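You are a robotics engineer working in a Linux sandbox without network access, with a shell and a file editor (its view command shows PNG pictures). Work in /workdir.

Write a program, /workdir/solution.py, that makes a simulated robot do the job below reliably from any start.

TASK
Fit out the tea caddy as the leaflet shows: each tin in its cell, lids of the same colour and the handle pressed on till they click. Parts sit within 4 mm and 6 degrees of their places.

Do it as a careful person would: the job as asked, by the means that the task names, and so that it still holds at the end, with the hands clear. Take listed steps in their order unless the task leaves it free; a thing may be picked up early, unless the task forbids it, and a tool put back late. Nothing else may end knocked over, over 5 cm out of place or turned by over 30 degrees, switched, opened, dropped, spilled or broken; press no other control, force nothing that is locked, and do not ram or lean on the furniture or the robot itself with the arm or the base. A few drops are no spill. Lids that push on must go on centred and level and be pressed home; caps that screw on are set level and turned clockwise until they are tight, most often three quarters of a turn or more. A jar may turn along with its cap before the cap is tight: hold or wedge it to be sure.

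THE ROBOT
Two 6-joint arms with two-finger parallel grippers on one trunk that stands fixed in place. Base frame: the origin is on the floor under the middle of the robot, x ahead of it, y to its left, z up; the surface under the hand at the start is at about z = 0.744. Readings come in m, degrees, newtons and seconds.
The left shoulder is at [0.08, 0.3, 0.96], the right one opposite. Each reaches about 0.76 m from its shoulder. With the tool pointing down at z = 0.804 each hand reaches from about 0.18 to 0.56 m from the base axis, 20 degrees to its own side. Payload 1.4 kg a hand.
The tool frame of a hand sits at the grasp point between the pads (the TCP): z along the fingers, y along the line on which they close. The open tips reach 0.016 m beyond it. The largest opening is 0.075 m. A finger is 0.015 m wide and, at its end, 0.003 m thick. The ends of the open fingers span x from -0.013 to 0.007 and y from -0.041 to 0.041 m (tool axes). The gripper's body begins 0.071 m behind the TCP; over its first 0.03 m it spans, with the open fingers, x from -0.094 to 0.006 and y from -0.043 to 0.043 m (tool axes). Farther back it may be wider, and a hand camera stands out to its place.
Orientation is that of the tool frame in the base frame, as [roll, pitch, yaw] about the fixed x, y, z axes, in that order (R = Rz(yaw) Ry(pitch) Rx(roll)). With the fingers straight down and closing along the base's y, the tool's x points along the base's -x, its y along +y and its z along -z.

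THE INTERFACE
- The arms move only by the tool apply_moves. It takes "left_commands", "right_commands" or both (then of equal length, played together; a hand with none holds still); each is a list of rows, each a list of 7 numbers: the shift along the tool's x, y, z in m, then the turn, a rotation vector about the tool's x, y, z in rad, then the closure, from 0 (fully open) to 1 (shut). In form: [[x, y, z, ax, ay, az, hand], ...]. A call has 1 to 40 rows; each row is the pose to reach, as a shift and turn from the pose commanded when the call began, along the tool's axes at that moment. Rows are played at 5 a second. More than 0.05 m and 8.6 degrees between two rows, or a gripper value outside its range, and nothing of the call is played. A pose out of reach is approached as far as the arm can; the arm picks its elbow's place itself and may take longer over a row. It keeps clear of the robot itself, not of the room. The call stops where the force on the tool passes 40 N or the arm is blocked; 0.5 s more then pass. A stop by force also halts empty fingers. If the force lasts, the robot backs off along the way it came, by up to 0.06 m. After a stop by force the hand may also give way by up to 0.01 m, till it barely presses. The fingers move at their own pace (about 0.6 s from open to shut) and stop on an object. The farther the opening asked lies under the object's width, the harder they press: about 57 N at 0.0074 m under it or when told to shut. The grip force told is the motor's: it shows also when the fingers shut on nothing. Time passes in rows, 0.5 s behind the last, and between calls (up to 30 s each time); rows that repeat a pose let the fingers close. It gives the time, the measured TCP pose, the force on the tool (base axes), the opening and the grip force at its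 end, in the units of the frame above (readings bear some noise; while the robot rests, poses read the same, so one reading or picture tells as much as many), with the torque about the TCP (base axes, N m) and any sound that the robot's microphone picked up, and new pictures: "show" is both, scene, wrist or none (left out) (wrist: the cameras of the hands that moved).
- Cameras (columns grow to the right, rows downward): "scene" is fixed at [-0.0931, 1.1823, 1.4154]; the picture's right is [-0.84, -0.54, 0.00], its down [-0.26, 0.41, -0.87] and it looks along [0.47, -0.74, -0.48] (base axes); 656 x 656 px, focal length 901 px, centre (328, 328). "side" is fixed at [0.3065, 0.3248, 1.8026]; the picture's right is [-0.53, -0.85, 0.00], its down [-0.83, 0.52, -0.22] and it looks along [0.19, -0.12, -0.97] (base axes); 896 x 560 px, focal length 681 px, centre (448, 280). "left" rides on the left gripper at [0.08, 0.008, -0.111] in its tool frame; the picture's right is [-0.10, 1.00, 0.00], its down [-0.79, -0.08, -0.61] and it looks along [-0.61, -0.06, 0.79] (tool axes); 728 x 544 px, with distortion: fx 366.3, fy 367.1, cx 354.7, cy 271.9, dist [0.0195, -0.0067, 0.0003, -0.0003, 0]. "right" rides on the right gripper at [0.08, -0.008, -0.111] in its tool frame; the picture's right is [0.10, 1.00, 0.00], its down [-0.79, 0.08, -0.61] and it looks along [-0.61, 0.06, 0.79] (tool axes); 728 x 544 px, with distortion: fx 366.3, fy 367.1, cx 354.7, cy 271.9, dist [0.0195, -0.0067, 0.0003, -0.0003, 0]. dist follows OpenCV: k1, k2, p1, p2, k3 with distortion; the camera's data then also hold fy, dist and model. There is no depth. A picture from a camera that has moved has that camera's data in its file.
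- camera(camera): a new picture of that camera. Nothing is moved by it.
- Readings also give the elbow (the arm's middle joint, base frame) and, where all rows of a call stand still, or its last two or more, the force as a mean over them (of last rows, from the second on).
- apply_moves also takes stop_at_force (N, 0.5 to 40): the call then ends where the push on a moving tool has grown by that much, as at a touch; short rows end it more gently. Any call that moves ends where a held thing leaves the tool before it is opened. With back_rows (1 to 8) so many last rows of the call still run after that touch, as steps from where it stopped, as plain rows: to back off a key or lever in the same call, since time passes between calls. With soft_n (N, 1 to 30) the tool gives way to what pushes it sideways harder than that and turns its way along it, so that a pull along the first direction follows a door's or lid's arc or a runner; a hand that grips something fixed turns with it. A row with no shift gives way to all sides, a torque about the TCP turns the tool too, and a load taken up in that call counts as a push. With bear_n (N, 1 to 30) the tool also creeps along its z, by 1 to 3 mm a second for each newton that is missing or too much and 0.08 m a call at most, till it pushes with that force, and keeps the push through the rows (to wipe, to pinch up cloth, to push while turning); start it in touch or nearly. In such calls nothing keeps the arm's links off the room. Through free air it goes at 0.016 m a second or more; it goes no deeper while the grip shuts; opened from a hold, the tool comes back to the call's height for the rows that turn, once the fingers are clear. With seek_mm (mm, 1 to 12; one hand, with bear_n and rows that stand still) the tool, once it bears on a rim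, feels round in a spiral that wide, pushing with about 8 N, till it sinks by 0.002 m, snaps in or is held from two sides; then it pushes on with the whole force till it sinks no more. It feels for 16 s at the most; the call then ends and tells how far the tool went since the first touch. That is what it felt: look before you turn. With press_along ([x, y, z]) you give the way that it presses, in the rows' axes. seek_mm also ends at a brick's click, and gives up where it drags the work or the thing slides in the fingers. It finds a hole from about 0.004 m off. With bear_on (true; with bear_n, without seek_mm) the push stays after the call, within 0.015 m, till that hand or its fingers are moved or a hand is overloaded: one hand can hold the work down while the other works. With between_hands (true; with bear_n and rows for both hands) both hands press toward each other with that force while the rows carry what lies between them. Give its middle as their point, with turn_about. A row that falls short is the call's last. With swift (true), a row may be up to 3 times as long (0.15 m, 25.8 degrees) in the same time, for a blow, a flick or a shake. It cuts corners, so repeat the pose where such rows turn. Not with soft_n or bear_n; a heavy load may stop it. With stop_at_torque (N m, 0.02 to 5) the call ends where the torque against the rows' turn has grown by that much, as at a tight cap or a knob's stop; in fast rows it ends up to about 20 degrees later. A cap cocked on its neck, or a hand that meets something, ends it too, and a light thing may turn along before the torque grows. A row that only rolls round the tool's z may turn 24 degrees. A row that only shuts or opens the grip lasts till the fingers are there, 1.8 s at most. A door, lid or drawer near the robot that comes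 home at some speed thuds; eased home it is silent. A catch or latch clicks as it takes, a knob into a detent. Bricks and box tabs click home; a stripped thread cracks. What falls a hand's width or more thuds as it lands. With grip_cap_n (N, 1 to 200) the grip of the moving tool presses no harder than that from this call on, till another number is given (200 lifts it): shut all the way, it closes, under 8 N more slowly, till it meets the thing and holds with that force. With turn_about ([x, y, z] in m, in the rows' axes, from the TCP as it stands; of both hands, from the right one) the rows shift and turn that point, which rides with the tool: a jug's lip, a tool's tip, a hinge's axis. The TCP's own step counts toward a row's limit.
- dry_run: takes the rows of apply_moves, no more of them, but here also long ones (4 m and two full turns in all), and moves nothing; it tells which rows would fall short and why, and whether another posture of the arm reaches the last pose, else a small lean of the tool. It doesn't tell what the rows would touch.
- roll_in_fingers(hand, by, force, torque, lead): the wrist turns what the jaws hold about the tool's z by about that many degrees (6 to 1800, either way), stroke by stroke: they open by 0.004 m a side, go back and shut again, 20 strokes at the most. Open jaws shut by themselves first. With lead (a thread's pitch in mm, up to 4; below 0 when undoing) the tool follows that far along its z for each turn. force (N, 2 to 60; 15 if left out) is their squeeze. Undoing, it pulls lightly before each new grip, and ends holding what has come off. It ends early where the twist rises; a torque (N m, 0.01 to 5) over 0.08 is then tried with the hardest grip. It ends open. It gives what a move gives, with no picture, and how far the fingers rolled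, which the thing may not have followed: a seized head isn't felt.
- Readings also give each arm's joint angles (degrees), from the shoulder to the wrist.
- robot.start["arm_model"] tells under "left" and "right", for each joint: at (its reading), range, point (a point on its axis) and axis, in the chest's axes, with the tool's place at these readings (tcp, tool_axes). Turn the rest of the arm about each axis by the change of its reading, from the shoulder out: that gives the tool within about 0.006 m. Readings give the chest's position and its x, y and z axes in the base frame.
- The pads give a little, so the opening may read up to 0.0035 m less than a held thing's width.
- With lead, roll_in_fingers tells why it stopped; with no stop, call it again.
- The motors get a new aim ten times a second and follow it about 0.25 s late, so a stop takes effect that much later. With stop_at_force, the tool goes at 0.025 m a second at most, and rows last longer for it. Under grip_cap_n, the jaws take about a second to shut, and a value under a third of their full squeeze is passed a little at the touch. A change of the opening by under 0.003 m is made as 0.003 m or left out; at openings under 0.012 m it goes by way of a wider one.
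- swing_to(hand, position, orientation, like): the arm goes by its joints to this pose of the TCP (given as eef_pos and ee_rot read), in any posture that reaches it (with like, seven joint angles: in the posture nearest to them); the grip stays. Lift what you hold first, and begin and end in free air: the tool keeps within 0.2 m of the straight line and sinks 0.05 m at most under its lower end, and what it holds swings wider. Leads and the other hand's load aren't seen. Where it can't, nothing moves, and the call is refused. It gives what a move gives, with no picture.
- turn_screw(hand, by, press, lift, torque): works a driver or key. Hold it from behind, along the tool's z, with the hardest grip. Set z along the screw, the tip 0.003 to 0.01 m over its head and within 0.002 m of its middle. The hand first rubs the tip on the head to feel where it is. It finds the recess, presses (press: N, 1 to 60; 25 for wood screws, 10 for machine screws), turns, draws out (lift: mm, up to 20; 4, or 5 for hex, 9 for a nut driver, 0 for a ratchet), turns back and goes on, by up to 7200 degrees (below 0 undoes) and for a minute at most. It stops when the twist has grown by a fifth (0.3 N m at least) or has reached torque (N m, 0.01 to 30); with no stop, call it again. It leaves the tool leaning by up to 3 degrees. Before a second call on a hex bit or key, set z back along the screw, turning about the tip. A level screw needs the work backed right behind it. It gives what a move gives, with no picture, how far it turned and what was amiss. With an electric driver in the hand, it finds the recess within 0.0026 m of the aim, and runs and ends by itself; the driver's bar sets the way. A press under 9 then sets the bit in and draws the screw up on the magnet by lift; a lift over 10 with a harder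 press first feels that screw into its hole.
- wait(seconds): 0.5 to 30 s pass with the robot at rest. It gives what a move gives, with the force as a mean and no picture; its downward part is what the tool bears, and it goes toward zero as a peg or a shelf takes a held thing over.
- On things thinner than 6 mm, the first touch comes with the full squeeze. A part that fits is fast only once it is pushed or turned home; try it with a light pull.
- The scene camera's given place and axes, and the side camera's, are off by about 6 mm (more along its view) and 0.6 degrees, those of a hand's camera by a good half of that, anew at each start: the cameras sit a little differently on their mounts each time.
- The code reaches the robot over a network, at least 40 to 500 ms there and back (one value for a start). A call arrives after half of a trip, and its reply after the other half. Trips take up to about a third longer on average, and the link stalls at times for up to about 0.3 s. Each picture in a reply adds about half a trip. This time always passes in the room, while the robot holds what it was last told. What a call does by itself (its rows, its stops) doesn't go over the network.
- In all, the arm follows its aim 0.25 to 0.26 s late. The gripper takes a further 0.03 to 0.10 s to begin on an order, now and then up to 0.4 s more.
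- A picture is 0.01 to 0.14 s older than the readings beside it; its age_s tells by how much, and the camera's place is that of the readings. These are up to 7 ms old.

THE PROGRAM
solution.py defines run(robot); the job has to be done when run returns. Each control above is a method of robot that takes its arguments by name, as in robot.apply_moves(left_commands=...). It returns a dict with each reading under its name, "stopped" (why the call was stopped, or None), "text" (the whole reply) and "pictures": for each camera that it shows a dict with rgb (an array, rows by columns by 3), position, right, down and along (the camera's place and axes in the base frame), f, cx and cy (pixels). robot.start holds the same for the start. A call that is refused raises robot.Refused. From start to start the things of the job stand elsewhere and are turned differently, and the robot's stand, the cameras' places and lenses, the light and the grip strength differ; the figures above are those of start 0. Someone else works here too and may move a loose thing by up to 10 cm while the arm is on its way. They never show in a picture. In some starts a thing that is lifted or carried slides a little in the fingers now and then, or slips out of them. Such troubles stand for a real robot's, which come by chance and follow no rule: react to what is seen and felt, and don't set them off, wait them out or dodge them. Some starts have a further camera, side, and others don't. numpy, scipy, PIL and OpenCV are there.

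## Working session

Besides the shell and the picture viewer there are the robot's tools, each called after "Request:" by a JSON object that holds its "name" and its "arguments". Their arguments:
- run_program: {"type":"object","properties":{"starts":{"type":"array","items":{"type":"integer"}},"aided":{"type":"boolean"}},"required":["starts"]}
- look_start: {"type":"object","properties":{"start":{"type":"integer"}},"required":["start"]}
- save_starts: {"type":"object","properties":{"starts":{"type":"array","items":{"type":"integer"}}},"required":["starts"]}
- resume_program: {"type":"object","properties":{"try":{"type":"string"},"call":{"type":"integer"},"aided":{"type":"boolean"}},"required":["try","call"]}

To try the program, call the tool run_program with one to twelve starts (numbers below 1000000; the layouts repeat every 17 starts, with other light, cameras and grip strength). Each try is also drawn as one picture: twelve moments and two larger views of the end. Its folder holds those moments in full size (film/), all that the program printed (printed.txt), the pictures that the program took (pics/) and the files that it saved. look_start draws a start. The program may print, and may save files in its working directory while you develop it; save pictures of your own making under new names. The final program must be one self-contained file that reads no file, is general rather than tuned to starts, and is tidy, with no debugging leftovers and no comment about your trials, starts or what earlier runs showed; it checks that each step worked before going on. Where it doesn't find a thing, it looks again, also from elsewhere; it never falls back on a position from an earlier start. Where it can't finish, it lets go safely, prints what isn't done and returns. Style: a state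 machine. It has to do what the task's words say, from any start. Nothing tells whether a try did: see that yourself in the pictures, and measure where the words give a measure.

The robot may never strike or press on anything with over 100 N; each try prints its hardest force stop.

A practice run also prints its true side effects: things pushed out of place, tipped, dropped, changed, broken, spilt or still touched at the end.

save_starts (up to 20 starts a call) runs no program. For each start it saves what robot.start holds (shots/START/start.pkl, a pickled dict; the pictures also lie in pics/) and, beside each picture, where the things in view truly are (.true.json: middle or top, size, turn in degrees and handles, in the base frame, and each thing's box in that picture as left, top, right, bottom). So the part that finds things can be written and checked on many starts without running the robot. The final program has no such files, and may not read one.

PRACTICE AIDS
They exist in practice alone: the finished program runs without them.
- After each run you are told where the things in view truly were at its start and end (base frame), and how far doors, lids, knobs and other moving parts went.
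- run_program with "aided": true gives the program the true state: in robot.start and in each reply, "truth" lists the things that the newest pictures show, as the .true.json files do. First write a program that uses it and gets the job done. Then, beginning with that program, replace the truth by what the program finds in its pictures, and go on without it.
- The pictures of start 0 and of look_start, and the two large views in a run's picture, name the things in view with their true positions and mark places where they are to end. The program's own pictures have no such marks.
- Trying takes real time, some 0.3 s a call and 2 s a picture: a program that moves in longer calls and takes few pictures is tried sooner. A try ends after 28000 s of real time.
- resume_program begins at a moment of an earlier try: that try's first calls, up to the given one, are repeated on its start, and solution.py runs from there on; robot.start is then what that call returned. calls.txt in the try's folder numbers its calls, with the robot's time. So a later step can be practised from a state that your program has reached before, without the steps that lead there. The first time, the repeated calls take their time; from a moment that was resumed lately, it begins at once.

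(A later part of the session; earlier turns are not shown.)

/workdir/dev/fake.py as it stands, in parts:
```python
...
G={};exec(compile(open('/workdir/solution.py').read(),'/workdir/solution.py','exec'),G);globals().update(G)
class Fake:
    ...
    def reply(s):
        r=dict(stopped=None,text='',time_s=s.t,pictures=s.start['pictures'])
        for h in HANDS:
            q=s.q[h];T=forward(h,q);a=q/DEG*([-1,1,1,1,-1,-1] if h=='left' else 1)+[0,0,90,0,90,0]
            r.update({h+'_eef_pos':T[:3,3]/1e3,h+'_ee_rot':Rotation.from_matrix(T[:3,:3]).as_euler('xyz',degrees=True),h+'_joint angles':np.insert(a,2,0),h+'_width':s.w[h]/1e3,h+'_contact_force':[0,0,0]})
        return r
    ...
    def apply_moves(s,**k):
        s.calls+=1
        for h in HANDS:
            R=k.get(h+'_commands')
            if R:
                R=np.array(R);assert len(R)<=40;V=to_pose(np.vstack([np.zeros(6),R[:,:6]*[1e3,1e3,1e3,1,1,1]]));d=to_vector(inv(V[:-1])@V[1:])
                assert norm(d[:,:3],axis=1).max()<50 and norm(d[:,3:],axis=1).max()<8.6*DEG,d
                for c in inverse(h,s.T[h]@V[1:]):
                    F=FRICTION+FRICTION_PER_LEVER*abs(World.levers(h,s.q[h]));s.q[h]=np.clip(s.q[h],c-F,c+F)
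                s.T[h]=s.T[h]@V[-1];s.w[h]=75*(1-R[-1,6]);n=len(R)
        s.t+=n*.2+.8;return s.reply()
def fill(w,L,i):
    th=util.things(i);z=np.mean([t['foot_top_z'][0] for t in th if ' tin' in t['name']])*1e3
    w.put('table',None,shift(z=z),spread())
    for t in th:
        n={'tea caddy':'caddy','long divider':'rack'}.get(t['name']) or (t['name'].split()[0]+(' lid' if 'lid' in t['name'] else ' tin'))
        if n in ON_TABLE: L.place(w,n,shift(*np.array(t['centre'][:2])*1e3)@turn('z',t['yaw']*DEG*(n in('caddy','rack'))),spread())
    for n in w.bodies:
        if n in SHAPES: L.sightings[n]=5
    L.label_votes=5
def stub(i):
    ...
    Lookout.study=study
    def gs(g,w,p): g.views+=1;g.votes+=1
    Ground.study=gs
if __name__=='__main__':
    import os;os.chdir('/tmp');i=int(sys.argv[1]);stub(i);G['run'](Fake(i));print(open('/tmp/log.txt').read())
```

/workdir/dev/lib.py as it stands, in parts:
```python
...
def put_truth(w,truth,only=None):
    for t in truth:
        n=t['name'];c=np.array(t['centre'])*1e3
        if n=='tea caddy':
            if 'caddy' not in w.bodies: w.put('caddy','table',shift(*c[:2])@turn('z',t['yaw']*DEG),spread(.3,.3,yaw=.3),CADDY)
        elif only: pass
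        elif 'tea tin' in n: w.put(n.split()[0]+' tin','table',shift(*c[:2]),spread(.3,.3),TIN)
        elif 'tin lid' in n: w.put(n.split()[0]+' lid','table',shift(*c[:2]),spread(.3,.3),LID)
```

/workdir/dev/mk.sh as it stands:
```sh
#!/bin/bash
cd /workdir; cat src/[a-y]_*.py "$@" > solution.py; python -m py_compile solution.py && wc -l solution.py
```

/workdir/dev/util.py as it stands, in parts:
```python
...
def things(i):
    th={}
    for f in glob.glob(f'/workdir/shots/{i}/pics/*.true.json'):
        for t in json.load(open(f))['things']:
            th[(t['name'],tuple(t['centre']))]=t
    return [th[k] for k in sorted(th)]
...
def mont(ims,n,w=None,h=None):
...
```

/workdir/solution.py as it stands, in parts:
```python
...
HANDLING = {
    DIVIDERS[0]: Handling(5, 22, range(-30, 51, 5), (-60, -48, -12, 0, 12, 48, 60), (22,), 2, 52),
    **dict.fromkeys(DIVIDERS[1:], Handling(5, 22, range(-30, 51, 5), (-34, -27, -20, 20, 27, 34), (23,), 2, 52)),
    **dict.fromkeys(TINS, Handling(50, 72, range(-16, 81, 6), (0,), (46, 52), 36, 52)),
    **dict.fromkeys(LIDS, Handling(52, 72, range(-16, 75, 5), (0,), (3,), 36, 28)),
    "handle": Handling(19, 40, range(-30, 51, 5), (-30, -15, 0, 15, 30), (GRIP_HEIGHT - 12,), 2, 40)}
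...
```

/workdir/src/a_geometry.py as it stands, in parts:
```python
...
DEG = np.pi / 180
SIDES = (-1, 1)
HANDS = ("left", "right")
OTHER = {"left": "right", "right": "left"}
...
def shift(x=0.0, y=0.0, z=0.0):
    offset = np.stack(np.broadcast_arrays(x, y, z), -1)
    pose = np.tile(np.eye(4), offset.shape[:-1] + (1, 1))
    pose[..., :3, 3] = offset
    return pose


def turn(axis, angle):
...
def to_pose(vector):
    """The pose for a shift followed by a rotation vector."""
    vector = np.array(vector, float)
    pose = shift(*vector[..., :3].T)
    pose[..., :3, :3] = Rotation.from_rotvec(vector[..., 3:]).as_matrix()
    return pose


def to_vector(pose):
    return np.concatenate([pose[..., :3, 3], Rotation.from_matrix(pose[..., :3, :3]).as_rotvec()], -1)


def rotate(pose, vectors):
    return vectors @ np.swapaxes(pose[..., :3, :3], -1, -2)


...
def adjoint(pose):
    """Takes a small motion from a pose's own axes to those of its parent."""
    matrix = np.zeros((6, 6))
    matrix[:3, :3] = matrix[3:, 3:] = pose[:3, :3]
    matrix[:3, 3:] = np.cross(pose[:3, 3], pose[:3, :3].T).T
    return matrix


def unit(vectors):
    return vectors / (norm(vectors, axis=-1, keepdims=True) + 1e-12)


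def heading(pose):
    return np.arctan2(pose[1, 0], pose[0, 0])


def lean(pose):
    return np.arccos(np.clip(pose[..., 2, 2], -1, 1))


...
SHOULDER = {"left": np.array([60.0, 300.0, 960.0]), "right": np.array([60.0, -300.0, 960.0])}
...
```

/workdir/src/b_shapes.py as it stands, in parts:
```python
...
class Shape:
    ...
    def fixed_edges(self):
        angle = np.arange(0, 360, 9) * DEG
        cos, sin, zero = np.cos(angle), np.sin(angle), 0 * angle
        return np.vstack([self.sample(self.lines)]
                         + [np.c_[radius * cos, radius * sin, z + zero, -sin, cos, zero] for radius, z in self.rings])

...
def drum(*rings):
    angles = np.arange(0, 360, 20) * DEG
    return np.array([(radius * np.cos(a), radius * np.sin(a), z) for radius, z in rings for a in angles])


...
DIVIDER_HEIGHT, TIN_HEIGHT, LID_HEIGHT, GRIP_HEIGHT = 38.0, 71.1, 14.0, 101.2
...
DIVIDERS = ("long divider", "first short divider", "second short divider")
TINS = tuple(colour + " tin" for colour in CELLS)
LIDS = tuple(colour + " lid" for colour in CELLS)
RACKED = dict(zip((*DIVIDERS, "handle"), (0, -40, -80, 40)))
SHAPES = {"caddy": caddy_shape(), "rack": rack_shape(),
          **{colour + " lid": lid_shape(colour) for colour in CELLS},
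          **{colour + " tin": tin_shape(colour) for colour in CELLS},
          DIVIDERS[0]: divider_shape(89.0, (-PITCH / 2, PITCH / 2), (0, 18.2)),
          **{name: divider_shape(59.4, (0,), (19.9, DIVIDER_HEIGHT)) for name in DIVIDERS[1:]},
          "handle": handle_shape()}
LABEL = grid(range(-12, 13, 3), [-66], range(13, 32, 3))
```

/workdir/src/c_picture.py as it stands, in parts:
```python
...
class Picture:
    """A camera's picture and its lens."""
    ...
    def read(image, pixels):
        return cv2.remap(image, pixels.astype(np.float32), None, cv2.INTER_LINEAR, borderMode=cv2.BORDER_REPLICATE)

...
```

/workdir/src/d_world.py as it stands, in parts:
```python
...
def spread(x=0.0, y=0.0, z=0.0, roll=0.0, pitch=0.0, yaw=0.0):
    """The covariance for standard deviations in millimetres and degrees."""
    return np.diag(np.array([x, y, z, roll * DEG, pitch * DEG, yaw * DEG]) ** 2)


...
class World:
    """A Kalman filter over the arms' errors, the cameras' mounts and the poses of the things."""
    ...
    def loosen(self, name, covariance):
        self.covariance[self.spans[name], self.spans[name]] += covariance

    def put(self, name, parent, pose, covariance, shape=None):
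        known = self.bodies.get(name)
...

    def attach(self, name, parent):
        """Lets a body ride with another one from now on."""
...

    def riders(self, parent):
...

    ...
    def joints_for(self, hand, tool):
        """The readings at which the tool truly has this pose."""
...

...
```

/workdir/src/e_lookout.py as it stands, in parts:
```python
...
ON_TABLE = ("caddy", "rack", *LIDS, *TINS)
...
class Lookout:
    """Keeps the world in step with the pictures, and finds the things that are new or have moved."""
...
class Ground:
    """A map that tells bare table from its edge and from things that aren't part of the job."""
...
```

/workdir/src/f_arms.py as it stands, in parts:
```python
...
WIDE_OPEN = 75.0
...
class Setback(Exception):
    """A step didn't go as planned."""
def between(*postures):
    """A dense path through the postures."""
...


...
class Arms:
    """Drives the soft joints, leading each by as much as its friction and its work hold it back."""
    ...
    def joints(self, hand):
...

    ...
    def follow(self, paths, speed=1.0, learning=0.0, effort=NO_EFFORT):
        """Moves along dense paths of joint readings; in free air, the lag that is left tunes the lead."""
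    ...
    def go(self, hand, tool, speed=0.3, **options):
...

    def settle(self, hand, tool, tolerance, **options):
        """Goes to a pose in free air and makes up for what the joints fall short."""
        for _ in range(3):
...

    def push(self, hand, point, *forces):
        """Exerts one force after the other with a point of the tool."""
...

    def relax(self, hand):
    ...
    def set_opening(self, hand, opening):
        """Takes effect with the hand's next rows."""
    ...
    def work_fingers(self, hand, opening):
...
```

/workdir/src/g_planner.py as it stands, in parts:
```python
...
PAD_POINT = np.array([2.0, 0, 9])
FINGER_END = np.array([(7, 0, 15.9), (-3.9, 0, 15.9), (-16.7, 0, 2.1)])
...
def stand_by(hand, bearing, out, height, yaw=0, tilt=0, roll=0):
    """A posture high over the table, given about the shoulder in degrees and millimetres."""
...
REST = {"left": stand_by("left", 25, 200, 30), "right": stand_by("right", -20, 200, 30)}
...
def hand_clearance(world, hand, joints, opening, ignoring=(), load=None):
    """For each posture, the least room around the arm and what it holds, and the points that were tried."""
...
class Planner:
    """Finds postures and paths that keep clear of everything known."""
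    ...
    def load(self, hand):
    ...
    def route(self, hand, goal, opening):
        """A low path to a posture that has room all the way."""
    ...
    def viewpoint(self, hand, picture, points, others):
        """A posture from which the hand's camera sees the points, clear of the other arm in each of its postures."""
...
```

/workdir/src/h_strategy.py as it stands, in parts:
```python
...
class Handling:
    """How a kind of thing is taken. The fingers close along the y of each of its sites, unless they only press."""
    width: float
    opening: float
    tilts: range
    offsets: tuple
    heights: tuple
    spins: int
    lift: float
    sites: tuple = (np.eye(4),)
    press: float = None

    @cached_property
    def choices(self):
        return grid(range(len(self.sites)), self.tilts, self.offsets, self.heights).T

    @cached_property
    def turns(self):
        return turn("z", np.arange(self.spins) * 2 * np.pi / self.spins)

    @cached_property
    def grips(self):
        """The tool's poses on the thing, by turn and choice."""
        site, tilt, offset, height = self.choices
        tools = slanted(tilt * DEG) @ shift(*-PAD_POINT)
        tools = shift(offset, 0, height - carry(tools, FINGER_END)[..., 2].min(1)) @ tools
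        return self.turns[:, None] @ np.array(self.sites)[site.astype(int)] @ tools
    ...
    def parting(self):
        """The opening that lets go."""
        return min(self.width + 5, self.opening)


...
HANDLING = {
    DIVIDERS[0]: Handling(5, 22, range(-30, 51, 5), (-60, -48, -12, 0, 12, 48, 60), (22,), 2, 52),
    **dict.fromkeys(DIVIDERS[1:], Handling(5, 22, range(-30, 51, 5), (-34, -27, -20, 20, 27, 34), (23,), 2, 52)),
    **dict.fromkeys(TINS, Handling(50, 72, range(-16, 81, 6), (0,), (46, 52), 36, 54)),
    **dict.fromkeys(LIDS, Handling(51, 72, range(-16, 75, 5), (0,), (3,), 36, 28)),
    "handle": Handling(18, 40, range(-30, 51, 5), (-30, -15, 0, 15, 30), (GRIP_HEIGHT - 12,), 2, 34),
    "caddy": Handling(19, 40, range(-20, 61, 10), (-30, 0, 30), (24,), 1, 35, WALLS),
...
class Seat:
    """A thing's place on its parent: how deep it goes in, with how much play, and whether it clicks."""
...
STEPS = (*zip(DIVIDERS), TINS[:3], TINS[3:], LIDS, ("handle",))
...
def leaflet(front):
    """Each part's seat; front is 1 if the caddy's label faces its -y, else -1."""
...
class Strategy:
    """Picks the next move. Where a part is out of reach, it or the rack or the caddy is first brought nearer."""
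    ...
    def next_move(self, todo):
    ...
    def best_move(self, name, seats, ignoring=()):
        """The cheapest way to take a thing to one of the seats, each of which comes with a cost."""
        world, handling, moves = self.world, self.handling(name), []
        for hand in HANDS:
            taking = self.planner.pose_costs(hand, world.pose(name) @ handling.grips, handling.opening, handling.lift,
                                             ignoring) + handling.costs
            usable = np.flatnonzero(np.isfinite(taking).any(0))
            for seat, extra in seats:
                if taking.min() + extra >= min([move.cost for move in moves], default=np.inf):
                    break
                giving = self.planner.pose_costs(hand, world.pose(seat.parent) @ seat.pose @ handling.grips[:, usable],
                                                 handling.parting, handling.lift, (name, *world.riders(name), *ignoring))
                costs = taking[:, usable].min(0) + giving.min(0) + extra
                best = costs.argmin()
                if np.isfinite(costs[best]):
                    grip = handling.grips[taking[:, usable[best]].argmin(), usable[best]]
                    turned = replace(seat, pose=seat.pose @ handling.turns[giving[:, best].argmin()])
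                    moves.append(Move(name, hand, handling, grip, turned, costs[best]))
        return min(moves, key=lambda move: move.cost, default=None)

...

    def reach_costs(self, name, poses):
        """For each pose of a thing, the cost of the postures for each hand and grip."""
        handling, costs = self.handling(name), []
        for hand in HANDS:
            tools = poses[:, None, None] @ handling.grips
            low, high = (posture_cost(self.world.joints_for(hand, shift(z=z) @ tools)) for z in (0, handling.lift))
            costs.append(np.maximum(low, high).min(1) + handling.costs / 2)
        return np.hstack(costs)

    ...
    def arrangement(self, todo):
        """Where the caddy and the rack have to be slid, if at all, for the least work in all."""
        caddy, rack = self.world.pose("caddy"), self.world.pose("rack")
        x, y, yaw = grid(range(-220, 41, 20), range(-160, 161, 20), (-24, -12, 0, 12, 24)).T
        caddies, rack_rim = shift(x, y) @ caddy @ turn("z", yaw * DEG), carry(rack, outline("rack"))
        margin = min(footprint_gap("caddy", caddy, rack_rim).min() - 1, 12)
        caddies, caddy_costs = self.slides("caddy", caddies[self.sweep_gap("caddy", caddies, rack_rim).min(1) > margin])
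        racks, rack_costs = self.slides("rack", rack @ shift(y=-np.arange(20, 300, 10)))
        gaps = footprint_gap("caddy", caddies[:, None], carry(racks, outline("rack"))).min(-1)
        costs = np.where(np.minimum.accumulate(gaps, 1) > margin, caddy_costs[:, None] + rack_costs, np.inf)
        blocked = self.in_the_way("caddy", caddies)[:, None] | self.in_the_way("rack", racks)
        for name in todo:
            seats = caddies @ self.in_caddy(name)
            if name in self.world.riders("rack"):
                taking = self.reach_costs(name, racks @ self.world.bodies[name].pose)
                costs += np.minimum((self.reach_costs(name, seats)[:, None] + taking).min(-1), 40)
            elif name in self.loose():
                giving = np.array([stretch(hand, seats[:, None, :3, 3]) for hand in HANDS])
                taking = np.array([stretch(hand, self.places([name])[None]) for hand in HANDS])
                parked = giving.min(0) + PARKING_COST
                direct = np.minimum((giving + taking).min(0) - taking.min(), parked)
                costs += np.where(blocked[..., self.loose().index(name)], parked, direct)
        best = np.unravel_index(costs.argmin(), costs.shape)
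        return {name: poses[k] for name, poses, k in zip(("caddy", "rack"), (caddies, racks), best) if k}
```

```bash
cd /workdir && cat > src/j_job.py <<'EOF'


# ---------------------------------------------------------------- the job

SURVEY = ((0, 0, 220, 40, 0, -5, 0), (32, 42, 260, 50, -15, 8, 8), (-10, 10, 300, 40, 25, 15, -10),
          (-42, -32, 260, 50, 15, 8, -8))
SEARCH_PLACES = ((700, 0), (700, 300), (700, -300), (550, 600), (450, 0), (400, 300), (400, -300), (500, -600))
PECKS = ((0, 0), (0, 0), (1, 0), (-1, 0), (0, 1), (0, -1))
PRESSES = (8, 16, 24, 30, 35)
WIGGLE = 2.5 * np.array([(1, 0), (0, 1), (-1, 0), (0, -1), (1, 0), (0, 0)])
NARROW = 8.0
MOST_SETBACKS, MOST_MOVES = 20, 70


class State(Enum):
    """Each state's value names the method of Job that does its work and returns the next state."""
    SURVEY = "survey"
    CHOOSE = "choose"
    SEARCH = "search"
    REACH = "reach"
    GRIP = "grip"
    SLIDE = "slide"
    CARRY = "carry"
    ENTER = "enter"
    PRESS = "press"
    RELEASE = "release"
    CHECK = "check"
    RECOVER = "recover"
    FINISH = "finish"
    DONE = "done"


class Job:
    def __init__(self, robot):
        self.robot, self.arms = robot, Arms(robot)
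        self.world, self.ground = self.arms.world, Ground()
        self.lookout, self.planner = Lookout(self.world), Planner(self.world, self.ground)
        self.strategy = Strategy(self.planner)
        self.todo = [name for step in STEPS for name in step]
        self.lenses, self.watching = {}, []
        self.move = self.rack_home = self.front = None
        self.moves = self.setbacks = 0

    def run(self):
        state = State.SURVEY
        while state is not State.DONE:
            try:
                state = getattr(self, state.value)()
            except (Setback, self.robot.Refused) as trouble:
                print(f"{state.name}: {trouble}")
                self.setbacks += 1
                state = State.DONE if state is State.FINISH else State.RECOVER
        print("Not done: " + ", ".join(self.todo) if self.todo else "The caddy is fitted out.")

    # ---- looking

    def study(self, pictures, wanted=(), mapping=False):
        seen = set()
        for picture in pictures:
            seen.update(self.lookout.study(picture, set(wanted) - seen))
            self.lenses[picture.hand] = picture
            if mapping:
                self.ground.study(self.world, picture)
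        return seen

    def look(self, *hands, **options):
        return self.study(self.arms.pictures(*hands), **options)

    def aim_camera(self, hand, points, postures=()):
        """Brings an empty hand to where its camera sees the points, clear of these postures of the other arm."""
        view = self.planner.viewpoint(hand, self.lenses[hand], points, [*postures, self.arms.joints(OTHER[hand])])
        if view is not None:
            self.arms.set_opening(hand, NARROW)
            self.travel(hand, view)
        return view is not None

    def look_at(self, points, wanted):
        hand = min((hand for hand in HANDS if not self.planner.load(hand)),
                   key=lambda hand: norm(points.mean(0) - SHOULDER[hand]))
        if not self.planner.load(OTHER[hand]):
            self.rest(OTHER[hand])
        self.aim_camera(hand, points)
        return self.look(hand, wanted=wanted)

    def missing(self):
        needed = ["caddy", *("rack" if name in RACKED else name for name in self.todo)]
        return [name for name in needed if not self.lookout.sightings[name]]

    def find(self, name):
        """Looks for a thing where it was last, and then all over the table."""
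        places = [self.world.pose(name)[:2, 3]] * 2 if name in self.world.bodies else []
        for place in (*places, *SEARCH_PLACES):
            points = carry(self.world.pose("table") @ shift(*place), drum((50, 15), (120, 15)))
            if name in self.look_at(points, [name]):
                return
        raise Setback(f"the {name} is nowhere to be seen")

    # ---- moving

    def travel(self, hand, goal):
        if np.abs(goal - self.arms.joints(hand)).max() > 1.5 * DEG:
            opening = max(self.arms.opening(hand), (1 - self.arms.closure[hand]) * WIDE_OPEN)
            self.arms.follow({hand: self.planner.route(hand, goal, opening)}, 0.7 if self.planner.load(hand) else 1, 0.5)

    def rest(self, hand):
        self.travel(hand, REST[hand])

    def rise(self, height):
        self.arms.go(self.move.hand, shift(z=height) @ self.world.pose(self.move.hand), 0.25, learning=0.5)

    def over_thing(self, height):
        return shift(z=height) @ self.world.pose(self.move.name) @ self.move.grip

    def over_seat(self, height, offset=(0, 0)):
        """The tool's pose that holds the thing so high over its seat."""
        return self.seat_pose() @ shift(*offset, height) @ inv(self.world.bodies[self.move.name].pose)

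    def seat_pose(self):
        return self.world.pose(self.move.seat.parent) @ self.move.seat.pose

    def misfit(self):
        """Where the ends of the thing's foot are, from their places in the seat."""
        shape = SHAPES[self.move.name]
        ends = np.array([(shape.low[0], 0, 0), (shape.high[0], 0, 0)]) * (not shape.rings)
        return carry(inv(self.seat_pose()) @ self.world.pose(self.move.name), ends) - ends

    def check_grip(self):
        if self.arms.opening(self.move.hand) < self.move.handling.width / 3:
            raise Setback(f"the {self.move.name} isn't in the fingers")

    def allow_slip(self, amount):
        pads = adjoint(inv(self.world.bodies[self.move.name].pose) @ shift(*PAD_POINT))
        self.world.loosen(self.move.name, amount ** 2 * pads @ spread(1, 0.08, 1, 0.15, 1.3, 0.12) @ pads.T)

    def allow_nudge(self, name, amount):
        """Contact may have moved this thing and whatever it stands in."""
        while name != "table":
            self.world.loosen(name, amount ** 2 * spread(1, 1, yaw=0 if SHAPES[name].rings else 0.4))
            name = self.world.bodies[name].parent

    # ---- the states

    def survey(self):
        pictures = self.robot.start["pictures"]
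        self.study([Picture(name, pictures[name]) for name in sorted(pictures, reverse=True)], mapping=True)
        for hand in HANDS:
            self.arms.set_opening(hand, NARROW)
        for *bearings, out, height, yaw, tilt, roll in SURVEY:
            self.arms.follow({hand: between(self.arms.joints(hand), stand_by(hand, bearing, out, height, yaw, tilt, roll))
                              for hand, bearing in zip(HANDS, bearings)}, learning=0.5)
            self.look(*HANDS, mapping=True)
        self.ground.finish(self.world)
        return State.CHOOSE

    def choose(self):
        votes = self.lookout.label_votes
        if not self.front and TINS[0] in self.todo[:1] and abs(votes) > 0.8:
            self.front = np.sign(votes)
            self.strategy.seats = leaflet(self.front)
        if self.missing() or not self.front and TINS[0] in self.todo[:1]:
            return State.SEARCH
        self.moves += 1
        if self.moves > MOST_MOVES:
            return State.FINISH
        if self.todo:
            self.move = self.strategy.next_move(self.todo)
            if self.move is None:
                raise Setback(f"no hand can fit the {self.todo[0]}")
        else:
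            self.move = self.rack_home is not None and self.strategy.restoring("rack", self.rack_home)
        return State.REACH if self.move else State.FINISH

    def search(self):
        if self.missing():
            self.find(self.missing()[0])
        else:
            caddy, votes = self.world.pose("caddy"), self.lookout.label_votes
            for side in SIDES:
                self.look_at(carry(caddy, LABEL * (1, side, 1)), ["caddy"])
            if abs(self.lookout.label_votes) <= abs(votes):
                raise Setback("the caddy's label can't be seen")
        return State.CHOOSE

    def reach(self):
        name, hand, handling = self.move.name, self.move.hand, self.move.handling
        planned = self.over_thing(handling.lift)
        self.rest(OTHER[hand])
        self.arms.set_opening(hand, handling.opening)
        self.travel(hand, self.world.joints_for(hand, planned))
        holder = self.world.bodies[name].parent
        if not {name, holder, *self.world.riders(name)} & self.look(hand, wanted=[name, holder]):
            self.lookout.sightings[name if holder == "table" else holder] = 0
            raise Setback(f"the {name} isn't where it was")
        change = to_vector(inv(planned) @ self.over_thing(handling.lift))
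        return State.GRIP if norm(change[:3]) < 8 and norm(change[3:]) < 4 * DEG else State.CHOOSE

    def grip(self):
        name, hand, handling = self.move.name, self.move.hand, self.move.handling
        self.arms.settle(hand, self.over_thing(0.6 * handling.lift), 3)
        if handling.press is not None:
            self.arms.go(hand, self.over_thing(-0.4 * handling.press))
            return State.SLIDE
        self.arms.settle(hand, self.over_thing(0), 1.2)
        self.arms.work_fingers(hand, 0)
        if not handling.width / 3 < self.arms.opening(hand) < handling.width + 3:
            raise Setback(f"the fingers missed the {name}")
        if name == "caddy":
            return State.SLIDE
        held = inv(self.world.pose(hand)) @ self.world.pose(name)
        self.allow_nudge(self.world.bodies[name].parent, 1)
        self.world.put(name, hand, shift(held[0, 3], 0, held[2, 3]) @ turn("y", np.arctan2(held[0, 2], held[2, 2])), spread())
        return State.CARRY

    def slide(self):
        name, hand, world = self.move.name, self.move.hand, self.world
        if name == "rack" and self.rack_home is None:
            self.rack_home = world.bodies[name].pose
        start = world.pose(name)
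        grip, motion = inv(start) @ world.pose(hand), to_vector(inv(start) @ self.seat_pose())
        force = 2 * unit(rotate(start, motion[:3])) - (0, 0, self.move.handling.press or 0)
        try:
            self.arms.push(hand, FINGER_END[0], force * (0, 0, 1))
            for share in (*np.linspace(0, 1, 2 + int(norm(motion[:3]) / 20))[1:], 1):
                tool = start @ to_pose(share * motion) @ grip
                self.arms.go(hand, tool, 0.2, effort=(FINGER_END[0], force))
                lag = (carry(tool, FINGER_END) - carry(world.pose(hand), FINGER_END))[0]
                force += 0.1 * lag * (1, 1, 0)
                if norm(force[:2]) > 12:
                    raise Setback(f"the {name} doesn't slide")
        finally:
            moved = inv(world.pose("table")) @ world.pose(hand) @ inv(grip)
            world.put(name, "table", shift(*moved[:2, 3]) @ turn("z", heading(moved)), spread(8, 8, yaw=4))
        return State.RELEASE

    def carry(self):
        name, hand, seat, lift = self.move.name, self.move.hand, self.move.seat, self.move.handling.lift
        self.rise(lift)
        self.check_grip()
        self.travel(hand, self.world.joints_for(hand, self.over_seat(lift)))
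        self.check_grip()
        self.watching = [hand]
        if name in RACKED:
            edges = SHAPES[name].fixed_edges[::4, :3]
            points = carry(self.world.pose(name), edges[edges[:, 2] < 30] * (1.05, 1.5, 1) - (0, 0, 3))
            if self.aim_camera(OTHER[hand], points, [self.world.joints_for(hand, self.over_seat(0))]):
                self.watching = [OTHER[hand], hand]
        self.allow_slip(2.5)
        seen = self.look(*self.watching, wanted=["caddy"] * (seat.parent != "table"))
        if seat.parent != "table" and not {"caddy", seat.parent} & seen:
            self.find("caddy")
        if norm((self.over_seat(lift) - self.world.pose(hand))[:3, 3]) > 20:
            self.rest(OTHER[hand])
            self.watching = [hand]
            self.travel(hand, self.world.joints_for(hand, self.over_seat(lift)))
        return State.ENTER

    def enter(self):
        hand, seat = self.move.hand, self.move.seat
        self.arms.clicks = 0
        if not seat.depth:
            self.arms.settle(hand, self.over_seat(5), 2)
            return State.PRESS
        for offset in np.array(PECKS) * seat.play:
            self.arms.go(hand, self.over_seat(seat.depth + 9, offset), learning=0.9 * (self.misfit()[0, 2] > seat.depth + 3))
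            for height in (5, 3.5, 2.5, 2.5, 2.5):
                self.arms.settle(hand, self.over_seat(seat.depth + height, offset), seat.play / 2)
                self.allow_slip(0.3)
                self.look(*self.watching)
                if np.abs(self.misfit()[:, :2] - offset).max() < seat.play / 2:
                    break
            self.arms.go(hand, self.over_seat(seat.depth - 8, offset), 0.06)
            self.allow_nudge(seat.parent, 0.5)
            if self.misfit()[:, 2].max() < seat.depth - 2.5:
                return State.PRESS
        raise Setback(f"the {self.move.name} doesn't go in")

    def press(self):
        name, hand, seat = self.move.name, self.move.hand, self.move.seat
        foot = self.world.bodies[name].pose[:3, 3]
        self.arms.go(hand, self.over_seat(-3), 0.15)
        for force in PRESSES:
            if self.arms.clicks if seat.clicks else self.misfit()[:, 2].mean() < 1.5:
                break
            self.arms.push(hand, foot, *np.c_[WIGGLE * (not seat.clicks), np.full(len(WIGGLE), -force)])
        return State.RELEASE

    def release(self):
        name, hand, handling = self.move.name, self.move.hand, self.move.handling
        self.arms.relax(hand)
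        if self.planner.load(hand):
            self.world.attach(name, self.move.seat.parent)
            self.world.loosen(name, spread(1, 1, 1.5, 1.5, 1.5, 0.3))
            self.allow_nudge(self.move.seat.parent, 1)
        self.arms.work_fingers(hand, handling.parting)
        self.rise(handling.lift)
        return State.CHECK

    def check(self):
        name, hand, seat, world = self.move.name, self.move.hand, self.move.seat, self.world
        if name not in self.look(hand, wanted=[name]):
            self.find(name)
        pose = world.bodies[name].pose
        if seat.parent == "table":
            world.put(name, "table", shift(*pose[:2, 3]) @ turn("z", heading(pose) * (not SHAPES[name].rings)), spread())
            self.allow_nudge(name, 1.5)
        elif norm(self.misfit(), axis=1).max() < 4 and self.misfit()[:, 2].max() < 2 and lean(pose) < 4 * DEG:
            world.put(name, seat.parent, shift(*pose[:2, 3], seat.pose[2, 3]) @ turn("z", heading(pose)),
                      seat.play ** 2 * spread(0.7, 0.7, 0.2, 0.2, 0.2, 0.3))
            self.todo.remove(name)
        else:
            raise Setback(f"the {name} isn't home")
        return State.CHOOSE

    def recover(self):
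        if self.setbacks > MOST_SETBACKS:
            return State.FINISH
        if self.move and self.arms.closure[self.move.hand] == 1:
            return State.RELEASE
        return State.CHOOSE

    def finish(self):
        for hand in HANDS:
            self.rest(hand)
        return State.DONE


def run(robot):
    Job(robot).run()
EOF
python - <<'EOF'
def sub(path, a, b):
    s=open(path).read(); assert s.count(a)==1,(path,a,s.count(a)); open(path,'w').write(s.replace(a,b))
sub('/workdir/src/h_strategy.py','''    def reach_costs(self, name, poses):''','''    def restoring(self, name, home):
        """The slide that takes a thing back to where it stood, unless it is still near there."""
        way = (self.world.bodies[name].pose - home)[:3, 3]
        seats = [(Seat("table", shift(*short * unit(way)) @ home), short / 10) for short in range(0, 31, 10)]
        return self.best_move(name, seats) if norm(way) > 40 else None

    def reach_costs(self, name, poses):''')
EOF
cat > dev/tail.py <<'EOF'


# ================================================================ dev only
import pickle as _pk, time as _tm, traceback as _tb, sys as _sys, builtins as _bi
np.set_printoptions(precision=1, suppress=True, linewidth=200)
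_LOG = []; _N = [0]; _TXT = []; _J = []; _T = [0]
def say(*a):
    _TXT.append('[%d %.0f] ' % (_N[0], _T[0]) + ' '.join(('%.2f' % x) if isinstance(x, float) else str(x) for x in a))
def print(*a):
    say('PRINT', *a)
    if 'Not done' in a[0] or 'fitted out' in a[0]: _bi.print(a[0][:60], '| moves', _J[0].moves, 'setbacks', _J[0].setbacks)
class _Spy:
    def __init__(s, r): s._r = r; s.start = r.start; s.Refused = r.Refused; s._rec('start', {}, r.start)
    def _rec(s, f, kw, rep):
        rep = dict(rep); rep['pictures'] = {c: {k: v for k, v in d.items() if k != 'rgb'} for c, d in (rep.get('pictures') or {}).items()}
        _T[0] = rep.get('time_s', _T[0])
        _LOG.append(dict(n=_N[0], f=f, kw=kw, r=rep, by=_sys._getframe(4).f_code.co_name if f != 'start' else ''))
    def __getattr__(s, f):
        def call(*a, **kw):
            _snap()
            _N[0] += 1; rep = getattr(s._r, f)(*a, **kw); s._rec(f, kw, rep)
            snd = [l for l in rep['text'].split('\n') if l and not l.startswith(('time_s', 'left', 'right', 'chest', 'truth')) and 'png' not in l and 'icture' not in l]
            if rep.get('stopped') or snd: say('REPLY', rep.get('stopped'), str(snd)[:300])
            if _N[0] % 10 == 0: _dump(_N[0] % 100 == 0)
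            return rep
        return call
def _state(w):
    return dict(bodies={n: (b.parent, b.pose) for n, b in w.bodies.items()}, spans=dict(w.spans), values=deepcopy(w.values), cov=w.covariance.astype(np.float64), stance=dict(w.stance), slack=deepcopy(w.slack))
def _snap():
    if _J:
        j = _J[0]; w = j.world
        _LOG[-1].update(cmd=dict(j.arms.command), poses={n: w.pose(n) for n in [*w.bodies, *HANDS]}, parents={n: b.parent for n, b in w.bodies.items()}, bias=deepcopy(j.arms.bias), fric=deepcopy(j.arms.extra_friction))
def _dump(full=True):
    if full: _pk.dump(_LOG, open('log.pkl', 'wb'))
    open('log.txt', 'w').write('\n'.join(_TXT) + '\n')
def _wrap(cls, name, before=None, after=None):
    f = getattr(cls, name)
    def g(s, *a, **k):
        if before: before(s, *a, **k)
        r = f(s, *a, **k)
        if after: after(s, r, *a, **k)
        return r
    setattr(cls, name, g)
def _short(n): return ''.join(x[:2] if i == 0 else x[0].upper() for i, x in enumerate(n.split()))
def _mis(j):
    m = j.move
    if not m or m.name not in j.world.bodies: return ''
    r = inv(j.seat_pose()) @ j.world.pose(m.name)
    return '%s lean %s' % (j.misfit()[:1 if SHAPES[m.name].rings else 2].ravel(), r[:2, 2] / DEG) if norm(r[:3, 3]) < 70 else ''
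def _chosen(j, r):
    m = j.move
    if r is State.REACH:
        g = j.seat_pose() @ m.handling.grips[0, 0]
        say('== MOVE', m.name, m.hand, '->', m.seat.parent, 'cost %.1f tilt %.0f' % (m.cost, np.arccos(-m.grip[2, 2]) / DEG), 'from', j.world.pose(m.name)[:2, 3].round(), 'to', j.seat_pose()[:2, 3].round())
def _pre(j, pics, *a, **k): _LOG[-1]['world'] = _state(j.world)
_wrap(Job, 'choose', after=_chosen)
_wrap(Job, 'study', _pre, lambda j, r, p, *a, **k: say('  look', ''.join(x.camera[0] for x in p), ' '.join(_short(n) for n in SHAPES if n in r and (not j.move or n in (j.move.name, j.move.seat.parent, 'caddy', 'rack'))), len(r), _mis(j)))
_wrap(Job, 'survey', after=lambda j, r: _pk.dump((j.ground.views, j.ground.votes), open('map.pkl', 'wb')))
for _s in State:
    if _s.value not in ('choose', 'done'): _wrap(Job, _s.value, lambda j, s=_s: say(s.name))
def _went(A, r, hand, tool, *a, **k):
    _LOG[-1]['goal'] = tool; e = to_vector(inv(tool) @ A.world.pose(hand)); say('  go err', e[:3], e[3:] / DEG, _mis(_J[0]))
_wrap(Arms, 'go', after=_went)
_wrap(Arms, 'push', after=lambda A, r, hand, p, *F: say('  push', np.array(F[-1]), 'felt', A.reply[hand + '_contact_force'], _mis(_J[0])))
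_wrap(Arms, 'work_fingers', after=lambda A, r, hand, o: say('  fingers', o, A.opening(hand), A.reply.get(hand + '_grasp_force')))
def main(job): job.run()
def run(robot):
    job = Job(_Spy(robot)); _J.append(job)
    try: main(job)
    except Exception: say(_tb.format_exc()); _bi.print(_tb.format_exc()[-300:])
    finally: _snap(); _dump()
EOF
python - <<'EOF'
s=open('/workdir/dev/fake.py').read()
s=s.replace("s.w[h]=75*(1-R[-1,6]);n=len(R)","s.w[h]=75*(1-R[-1,6]) or G['_J'][0].move.handling.width;n=len(R)")
s=s.replace("    def gs(g,w,p): g.views+=1;g.votes+=1\n","""    def gs(g,w,p):
        import os,pickle
        f='/workdir/maps/%d.pkl'%i
        if os.path.exists(f): g.views,g.votes=pickle.load(open(f,'rb'))
        else: g.views+=1;g.votes+=1
""")
s=s.replace("print(open('/tmp/log.txt').read())","T=G['_TXT'];print('\\n'.join(T) if len(sys.argv)>2 else '\\n'.join(l for l in T if ('MOVE' in l and ('table' in l or float(l.split('cost ')[1].split()[0])>6)) or 'Trace' in l or 'PRINT' in l)[:1100])")
open('/workdir/dev/fake.py','w').write(s)
EOF
export OMP_NUM_THREADS=1; dev/mk.sh dev/tail.py; time python dev/fake.py 0 v | grep -v '^\[[0-9 ]*\]   \|\] [A-Z]*$' | head -60
```

```text
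1944 solution.py
Not done: long divider, first short divider, second short di | moves 25 setbacks 21
real	2m40.247s
user	2m22.278s
sys	0m11.151s
```

```bash
cd /workdir && head -30 /tmp/log.txt | cut -c1-200; cat > dev/plan.py <<'EOF'
"""strategy alone, moves applied by teleport"""
import sys; sys.path.insert(0,'/workdir/dev')
from lib import *
import os
def setup(i):
    w=World({h:(REST[h],8) for h in HANDS});L=Lookout(w);G=Ground()
    th=util.things(i);z=np.mean([t['foot_top_z'][0] for t in th if ' tin' in t['name']])*1e3
    w.put('table',None,shift(z=z),spread())
    for t in th:
        n={'tea caddy':'caddy','long divider':'rack'}.get(t['name']) or (t['name'].split()[0]+(' lid' if 'lid' in t['name'] else ' tin'))
        if n in ON_TABLE: L.place(w,n,shift(*np.array(t['centre'][:2])*1e3)@turn('z',t['yaw']*DEG*(n in('caddy','rack'))),spread())
    f='/workdir/maps/%d.pkl'%i
    if os.path.exists(f): G.views,G.votes=pickle.load(open(f,'rb'))
    else:
        G.views+=5;G.votes+=5*(G.cells[:,0]>min(w.pose(n)[0,3] for n in w.riders('table'))-45)
    G.finish(w);return w,G
def sh(n): return ''.join(x[:1] if i==0 else x[0].upper() for i,x in enumerate(n.split()))
def plan(i):
    w,G=setup(i);S=Strategy(Planner(w,G));todo=[n for s in STEPS for n in s];out=[];t0=time.time()
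    if any(n not in w.bodies for n in ON_TABLE): return '%d incomplete truth'%i
    home=w.bodies['rack'].pose
    while len(out)<40:
        m=S.next_move(todo) if todo else S.restoring('rack',home)
        if not m:
            if not todo:
                if norm((w.bodies['rack'].pose-home)[:3,3])>40: out.append('FAIL-restore')
                break
            n=todo.pop(0);out.append('FAIL-'+sh(n));w.put(n,S.seats[n].parent,S.seats[n].pose,spread());continue
        d=norm((m.seat.pose-w.bodies[m.name].pose)[:2,3]);tilt=np.arccos(-m.grip[2,2])/DEG
        if m.seat.parent=='table': out.append('[%s %s%.0f d%.0f]'%(m.name if ' ' not in m.name else sh(m.name),m.hand[0],tilt,d))
        else: out.append('%s:%s%.0f%s'%(sh(m.name),m.hand[0],tilt,'(%.0f)'%m.cost if m.cost>4.5 else ''));todo.remove(m.name)
        w.put(m.name,m.seat.parent,m.seat.pose if not SHAPES[m.name].rings else shift(*m.seat.pose[:3,3]),spread())
    return '%d %.0fs '%(i,time.time()-t0)+' '.join(out)
if __name__=='__main__':
    from multiprocessing import Pool
    with Pool(2) as p:
        for r in p.imap(plan,[int(a) for a in sys.argv[1:]]): print(r,flush=True)
EOF
export OMP_NUM_THREADS=1; timeout 100 python dev/plan.py 0 9
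```

```text
[0 0] SURVEY
[0 0]   look ssrl ca ra grL reL yeL blL orL puL grT reT yeT blT orT puT loD fiSD seSD ha 18 
[2 4]   look lr ca ra grL reL yeL blL orL puL grT reT yeT blT orT puT loD fiSD seSD ha 18 
[4 8]   look lr ca ra grL reL yeL blL orL puL grT reT yeT blT orT puT loD fiSD seSD ha 18 
[6 11]   look lr ca ra grL reL yeL blL orL puL grT reT yeT blT orT puT loD fiSD seSD ha 18 
[8 16]   look lr ca ra grL reL yeL blL orL puL grT reT yeT blT orT puT loD fiSD seSD ha 18 
[8 16] == MOVE blue lid right -> table cost 5.1 tilt 1 from [ 473. -180.] to [310. 120.]
[8 16] REACH
[11 23]   look r ca ra blL 18 
[11 23] GRIP
[12 25]   go err [-0.   0.  -0.1] [-0. -0. -0.] 
[13 27]   go err [-0.1 -0.  -0. ] [ 0. -0. -0.] 
[14 29]   fingers 0 51.00 None
[14 29] CARRY
[15 31]   go err [0.1 0.  0. ] [-0. -0. -0.] 
[18 43]   look r ca ra blL 18 [-0.6 -0.1 28.9] lean [0.2 0.1]
[18 43] ENTER
[19 45]   go err [0. 0. 0.] [-0.  0. -0.] [-0.  0.  5.] lean [ 0. -0.]
[19 45] PRESS
[20 47]   go err [ 0.1  0.  -0. ] [-0.  0. -0.] [-0.1  0.  -3. ] lean [ 0. -0.]
[20 47] RELEASE
[21 49]   push [0. 0. 0.] felt [0, 0, 0] [-0.1  0.  -3. ] lean [ 0. -0.]
[22 50]   fingers 56 56.00 None
[23 53]   go err [-0.   0.   0.1] [-0. -0. -0.] [-0.1  0.  -3. ] lean [ 0. -0.]
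[23 53] CHECK
[24 54]   look r ca ra blL 18 [-0.1  0.  -3. ] lean [ 0. -0.]
[24 54] == MOVE green lid left -> table cost 5.5 tilt 1 from [420. -48.] to [430. 470.]
[24 54] REACH
[27 67]   look l ca ra grL 18 
[27 67] GRIP
0 40s [bL r1 d341] [gL l1 d518] [yL l9 d250] [rack r30 d240] FAIL-lD fSD:l10 sSD:l15 yT:l32 rT:l10 gT:l2 pT:l14 oT:l20 bT:l44 yL:l19 rL:l1 gL:l1 pL:l1 oL:l29 bL:l1 h:l25 [rack r45 d210]
9 33s [gL r1 d150] [caddy l10 d72] [rack r20 d80] FAIL-lD fSD:r40 sSD:r25 gT:l38 rT:l32 yT:l20 bT:l2 oT:l4 pT:l44 gL:l1 rL:l1 yL:l19 bL:r34 oL:l11 pL:l24 h:r45 [rack r15 d80]
```

```bash
cd /workdir && cat > dev/ed.py <<'EOF'
def sub(path, a, b):
    path=path if path.startswith('/') else '/workdir/'+path
    s=open(path).read(); assert s.count(a)==1,(path,a,s.count(a)); open(path,'w').write(s.replace(a,b))
def between(path, a, b, new):
    """replace from the start of a up to the start of b"""
    path=path if path.startswith('/') else '/workdir/'+path
    s=open(path).read(); assert s.count(a)==1,(path,a,s.count(a)); i=s.index(a); j=s.index(b,i+1) if b else len(s); open(path,'w').write(s[:i]+new+s[j:])
A,B,C,D,E,F,G,H,J=['src/%s.py'%n for n in 'a_geometry b_shapes c_picture d_world e_lookout f_arms g_planner h_strategy j_job'.split()]
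EOF
cd dev; python - <<'EOF'
from ed import *
sub(H,'''    press: float = None
''','''    press: float = None
    cant: float = 0.0
''')
sub(H,'''    @cached_property
    def costs(self):''','''    @cached_property
    def takes(self):
        """The grips as they are made; in the rack the hand leans away from what stands behind."""
        return shift(z=min(self.heights) - 10) @ turn("x", self.cant * DEG) @ shift(z=10 - min(self.heights)) @ self.grips

    @cached_property
    def costs(self):''')
sub(H,"return min(self.width + 5, self.opening)","return np.clip(self.width + 5, 13, self.opening)")
sub(H,"Handling(5, 22, range(-30, 51, 5), (-60, -48, -12, 0, 12, 48, 60), (22,), 2, 52)","Handling(5, 14, range(-30, 51, 5), (-60, -48, -12, 0, 12, 48, 60), (23, 27), 2, 52, cant=4)")
sub(H,"(23,), 2, 52))","(23,), 2, 52, cant=2))")
sub(H,"(GRIP_HEIGHT - 12,), 2, 34)","(GRIP_HEIGHT - 12,), 2, 34, cant=2)")
sub(H,"world.pose(name) @ handling.grips, handling.opening, handling.lift,\n","world.pose(name) @ handling.takes, handling.opening, handling.lift,\n")
sub(H,"grip = handling.grips[taking","grip = handling.takes[taking")
sub(H,"def reach_costs(self, name, poses):","def reach_costs(self, name, poses, taking=False):")
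sub(H,"poses[:, None, None] @ handling.grips","poses[:, None, None] @ (handling.takes if taking else handling.grips)")
sub(H,"racks @ self.world.bodies[name].pose)","racks @ self.world.bodies[name].pose, taking=True)")
EOF
cd ..; export OMP_NUM_THREADS=1; python - <<'EOF'
import sys; sys.path.insert(0,'/workdir/dev')
from plan import *
w,G=setup(9);w.bodies['rack'].pose=shift(480,-150)@turn('z',-np.pi/2)
for n in LIDS+TINS: w.bodies[n].pose=shift(900,900)
H=HANDLING[DIVIDERS[0]];q=w.joints_for('right',w.pose(DIVIDERS[0])@H.takes)
g=hand_clearance(w,'right',q,H.opening)[0]
np.set_printoptions(precision=0);print(np.c_[list(H.tilts),g[1].reshape(len(H.tilts),-1)])
EOF
```

```text
[[-30. -10.  -6. -10.  -6. -10.  -6. -10.  -6.  -8.  -6.  -2.  -2.  -4.  -2.]
 [-25.  -9. -10.  -9. -10.  -7.  -5.  -7.  -5.  -7.  -5.  -3.  -0.  -3.  -2.]
 [-20.  -7.  -3.  -7.  -3.  -5.  -1.  -5.  -1.  -5.  -1.  -1.   0.  -1.   2.]
 [-15.  -4.  -8.  -4.  -8.  -4.  -3.  -4.  -3.  -4.  -3.   0.   1.   0.   1.]
 [-10.  -9.  -8.  -9.  -8.  -6.  -6.  -4.  -4.  -4.  -4.   1.   1.   1.   1.]
 [ -5.  -9.  -8.  -8.  -4.  -8.  -4.  -4.  -1.  -4.   0.  -3.   0.   1.   2.]
 [  0.  -4.  -0.  -4.  -0.  -4.  -0.  -4.  -0.  -4.  -0.  -4.  -0.   0.   2.]
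 [  5.   0.   2.   0.   2.  -4.  -0.  -4.  -0.  -4.  -0.  -4.  -0.  -4.  -0.]
 [ 10.  -1.   2.  -1.   2.  -5.  -1.  -5.  -1.  -5.  -1.  -5.  -1.  -5.  -1.]
 [ 15.  -2.   2.  -2.   2.  -7.  -3.  -7.  -3.  -7.  -3.  -7.  -3.  -7.  -3.]
 [ 20.  -5.  -1.  -5.  -1.  -9.  -5.  -9.  -5.  -9.  -5.  -9.  -5.  -9.  -5.]
 [ 25.  -5.  -3.  -5.  -3.  -5.  -5.  -9.  -8.  -9.  -8.  -9.  -8.  -9.  -8.]
 [ 30.  -3.  -3.  -2.  -6.  -2.  -6.  -6. -10.  -6. -10.  -6. -10.  -6. -10.]
 [ 35.   1.   2.  -3.  -3.  -1.  -2.  -2.  -6.  -5.  -6.  -5.  -6.  -5.  -6.]
 [ 40.   1.   1.  -5.  -5.  -6.  -2.  -6.  -2.  -6.  -3. -10.  -6. -10.  -6.]
 [ 45.   2.   2.  -0.  -0.  -2.  -6.  -2.  -6.  -2.  -6.  -7. -11.  -7. -11.]
 [ 50.   1.   2.   0.   1.   0.   0.   0.   0.   0.   0.  -8.  -8. -15. -11.]]
```

```bash
cd /workdir && ls runs/014_start0/pics | grep right | tail -4; ls runs/014_start22/pics | grep right.png | tail -3; python - <<'EOF'
import cv2,glob,sys
sys.path.insert(0,'dev'); from util import mont
import numpy as np
ims=[]
for d in ('014_start0','014_start22'):
    for f in sorted(glob.glob(f'runs/{d}/pics/*right.png'))[-2:]:
        ims.append((255*(cv2.imread(f)/255)**.6).astype(np.uint8))
cv2.imwrite('v/a.png',mont(ims,2))
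EOF
```

```text
088_right.json
088_right.png
104_right.json
104_right.png
028_right.png
093_right.png
109_right.png
```

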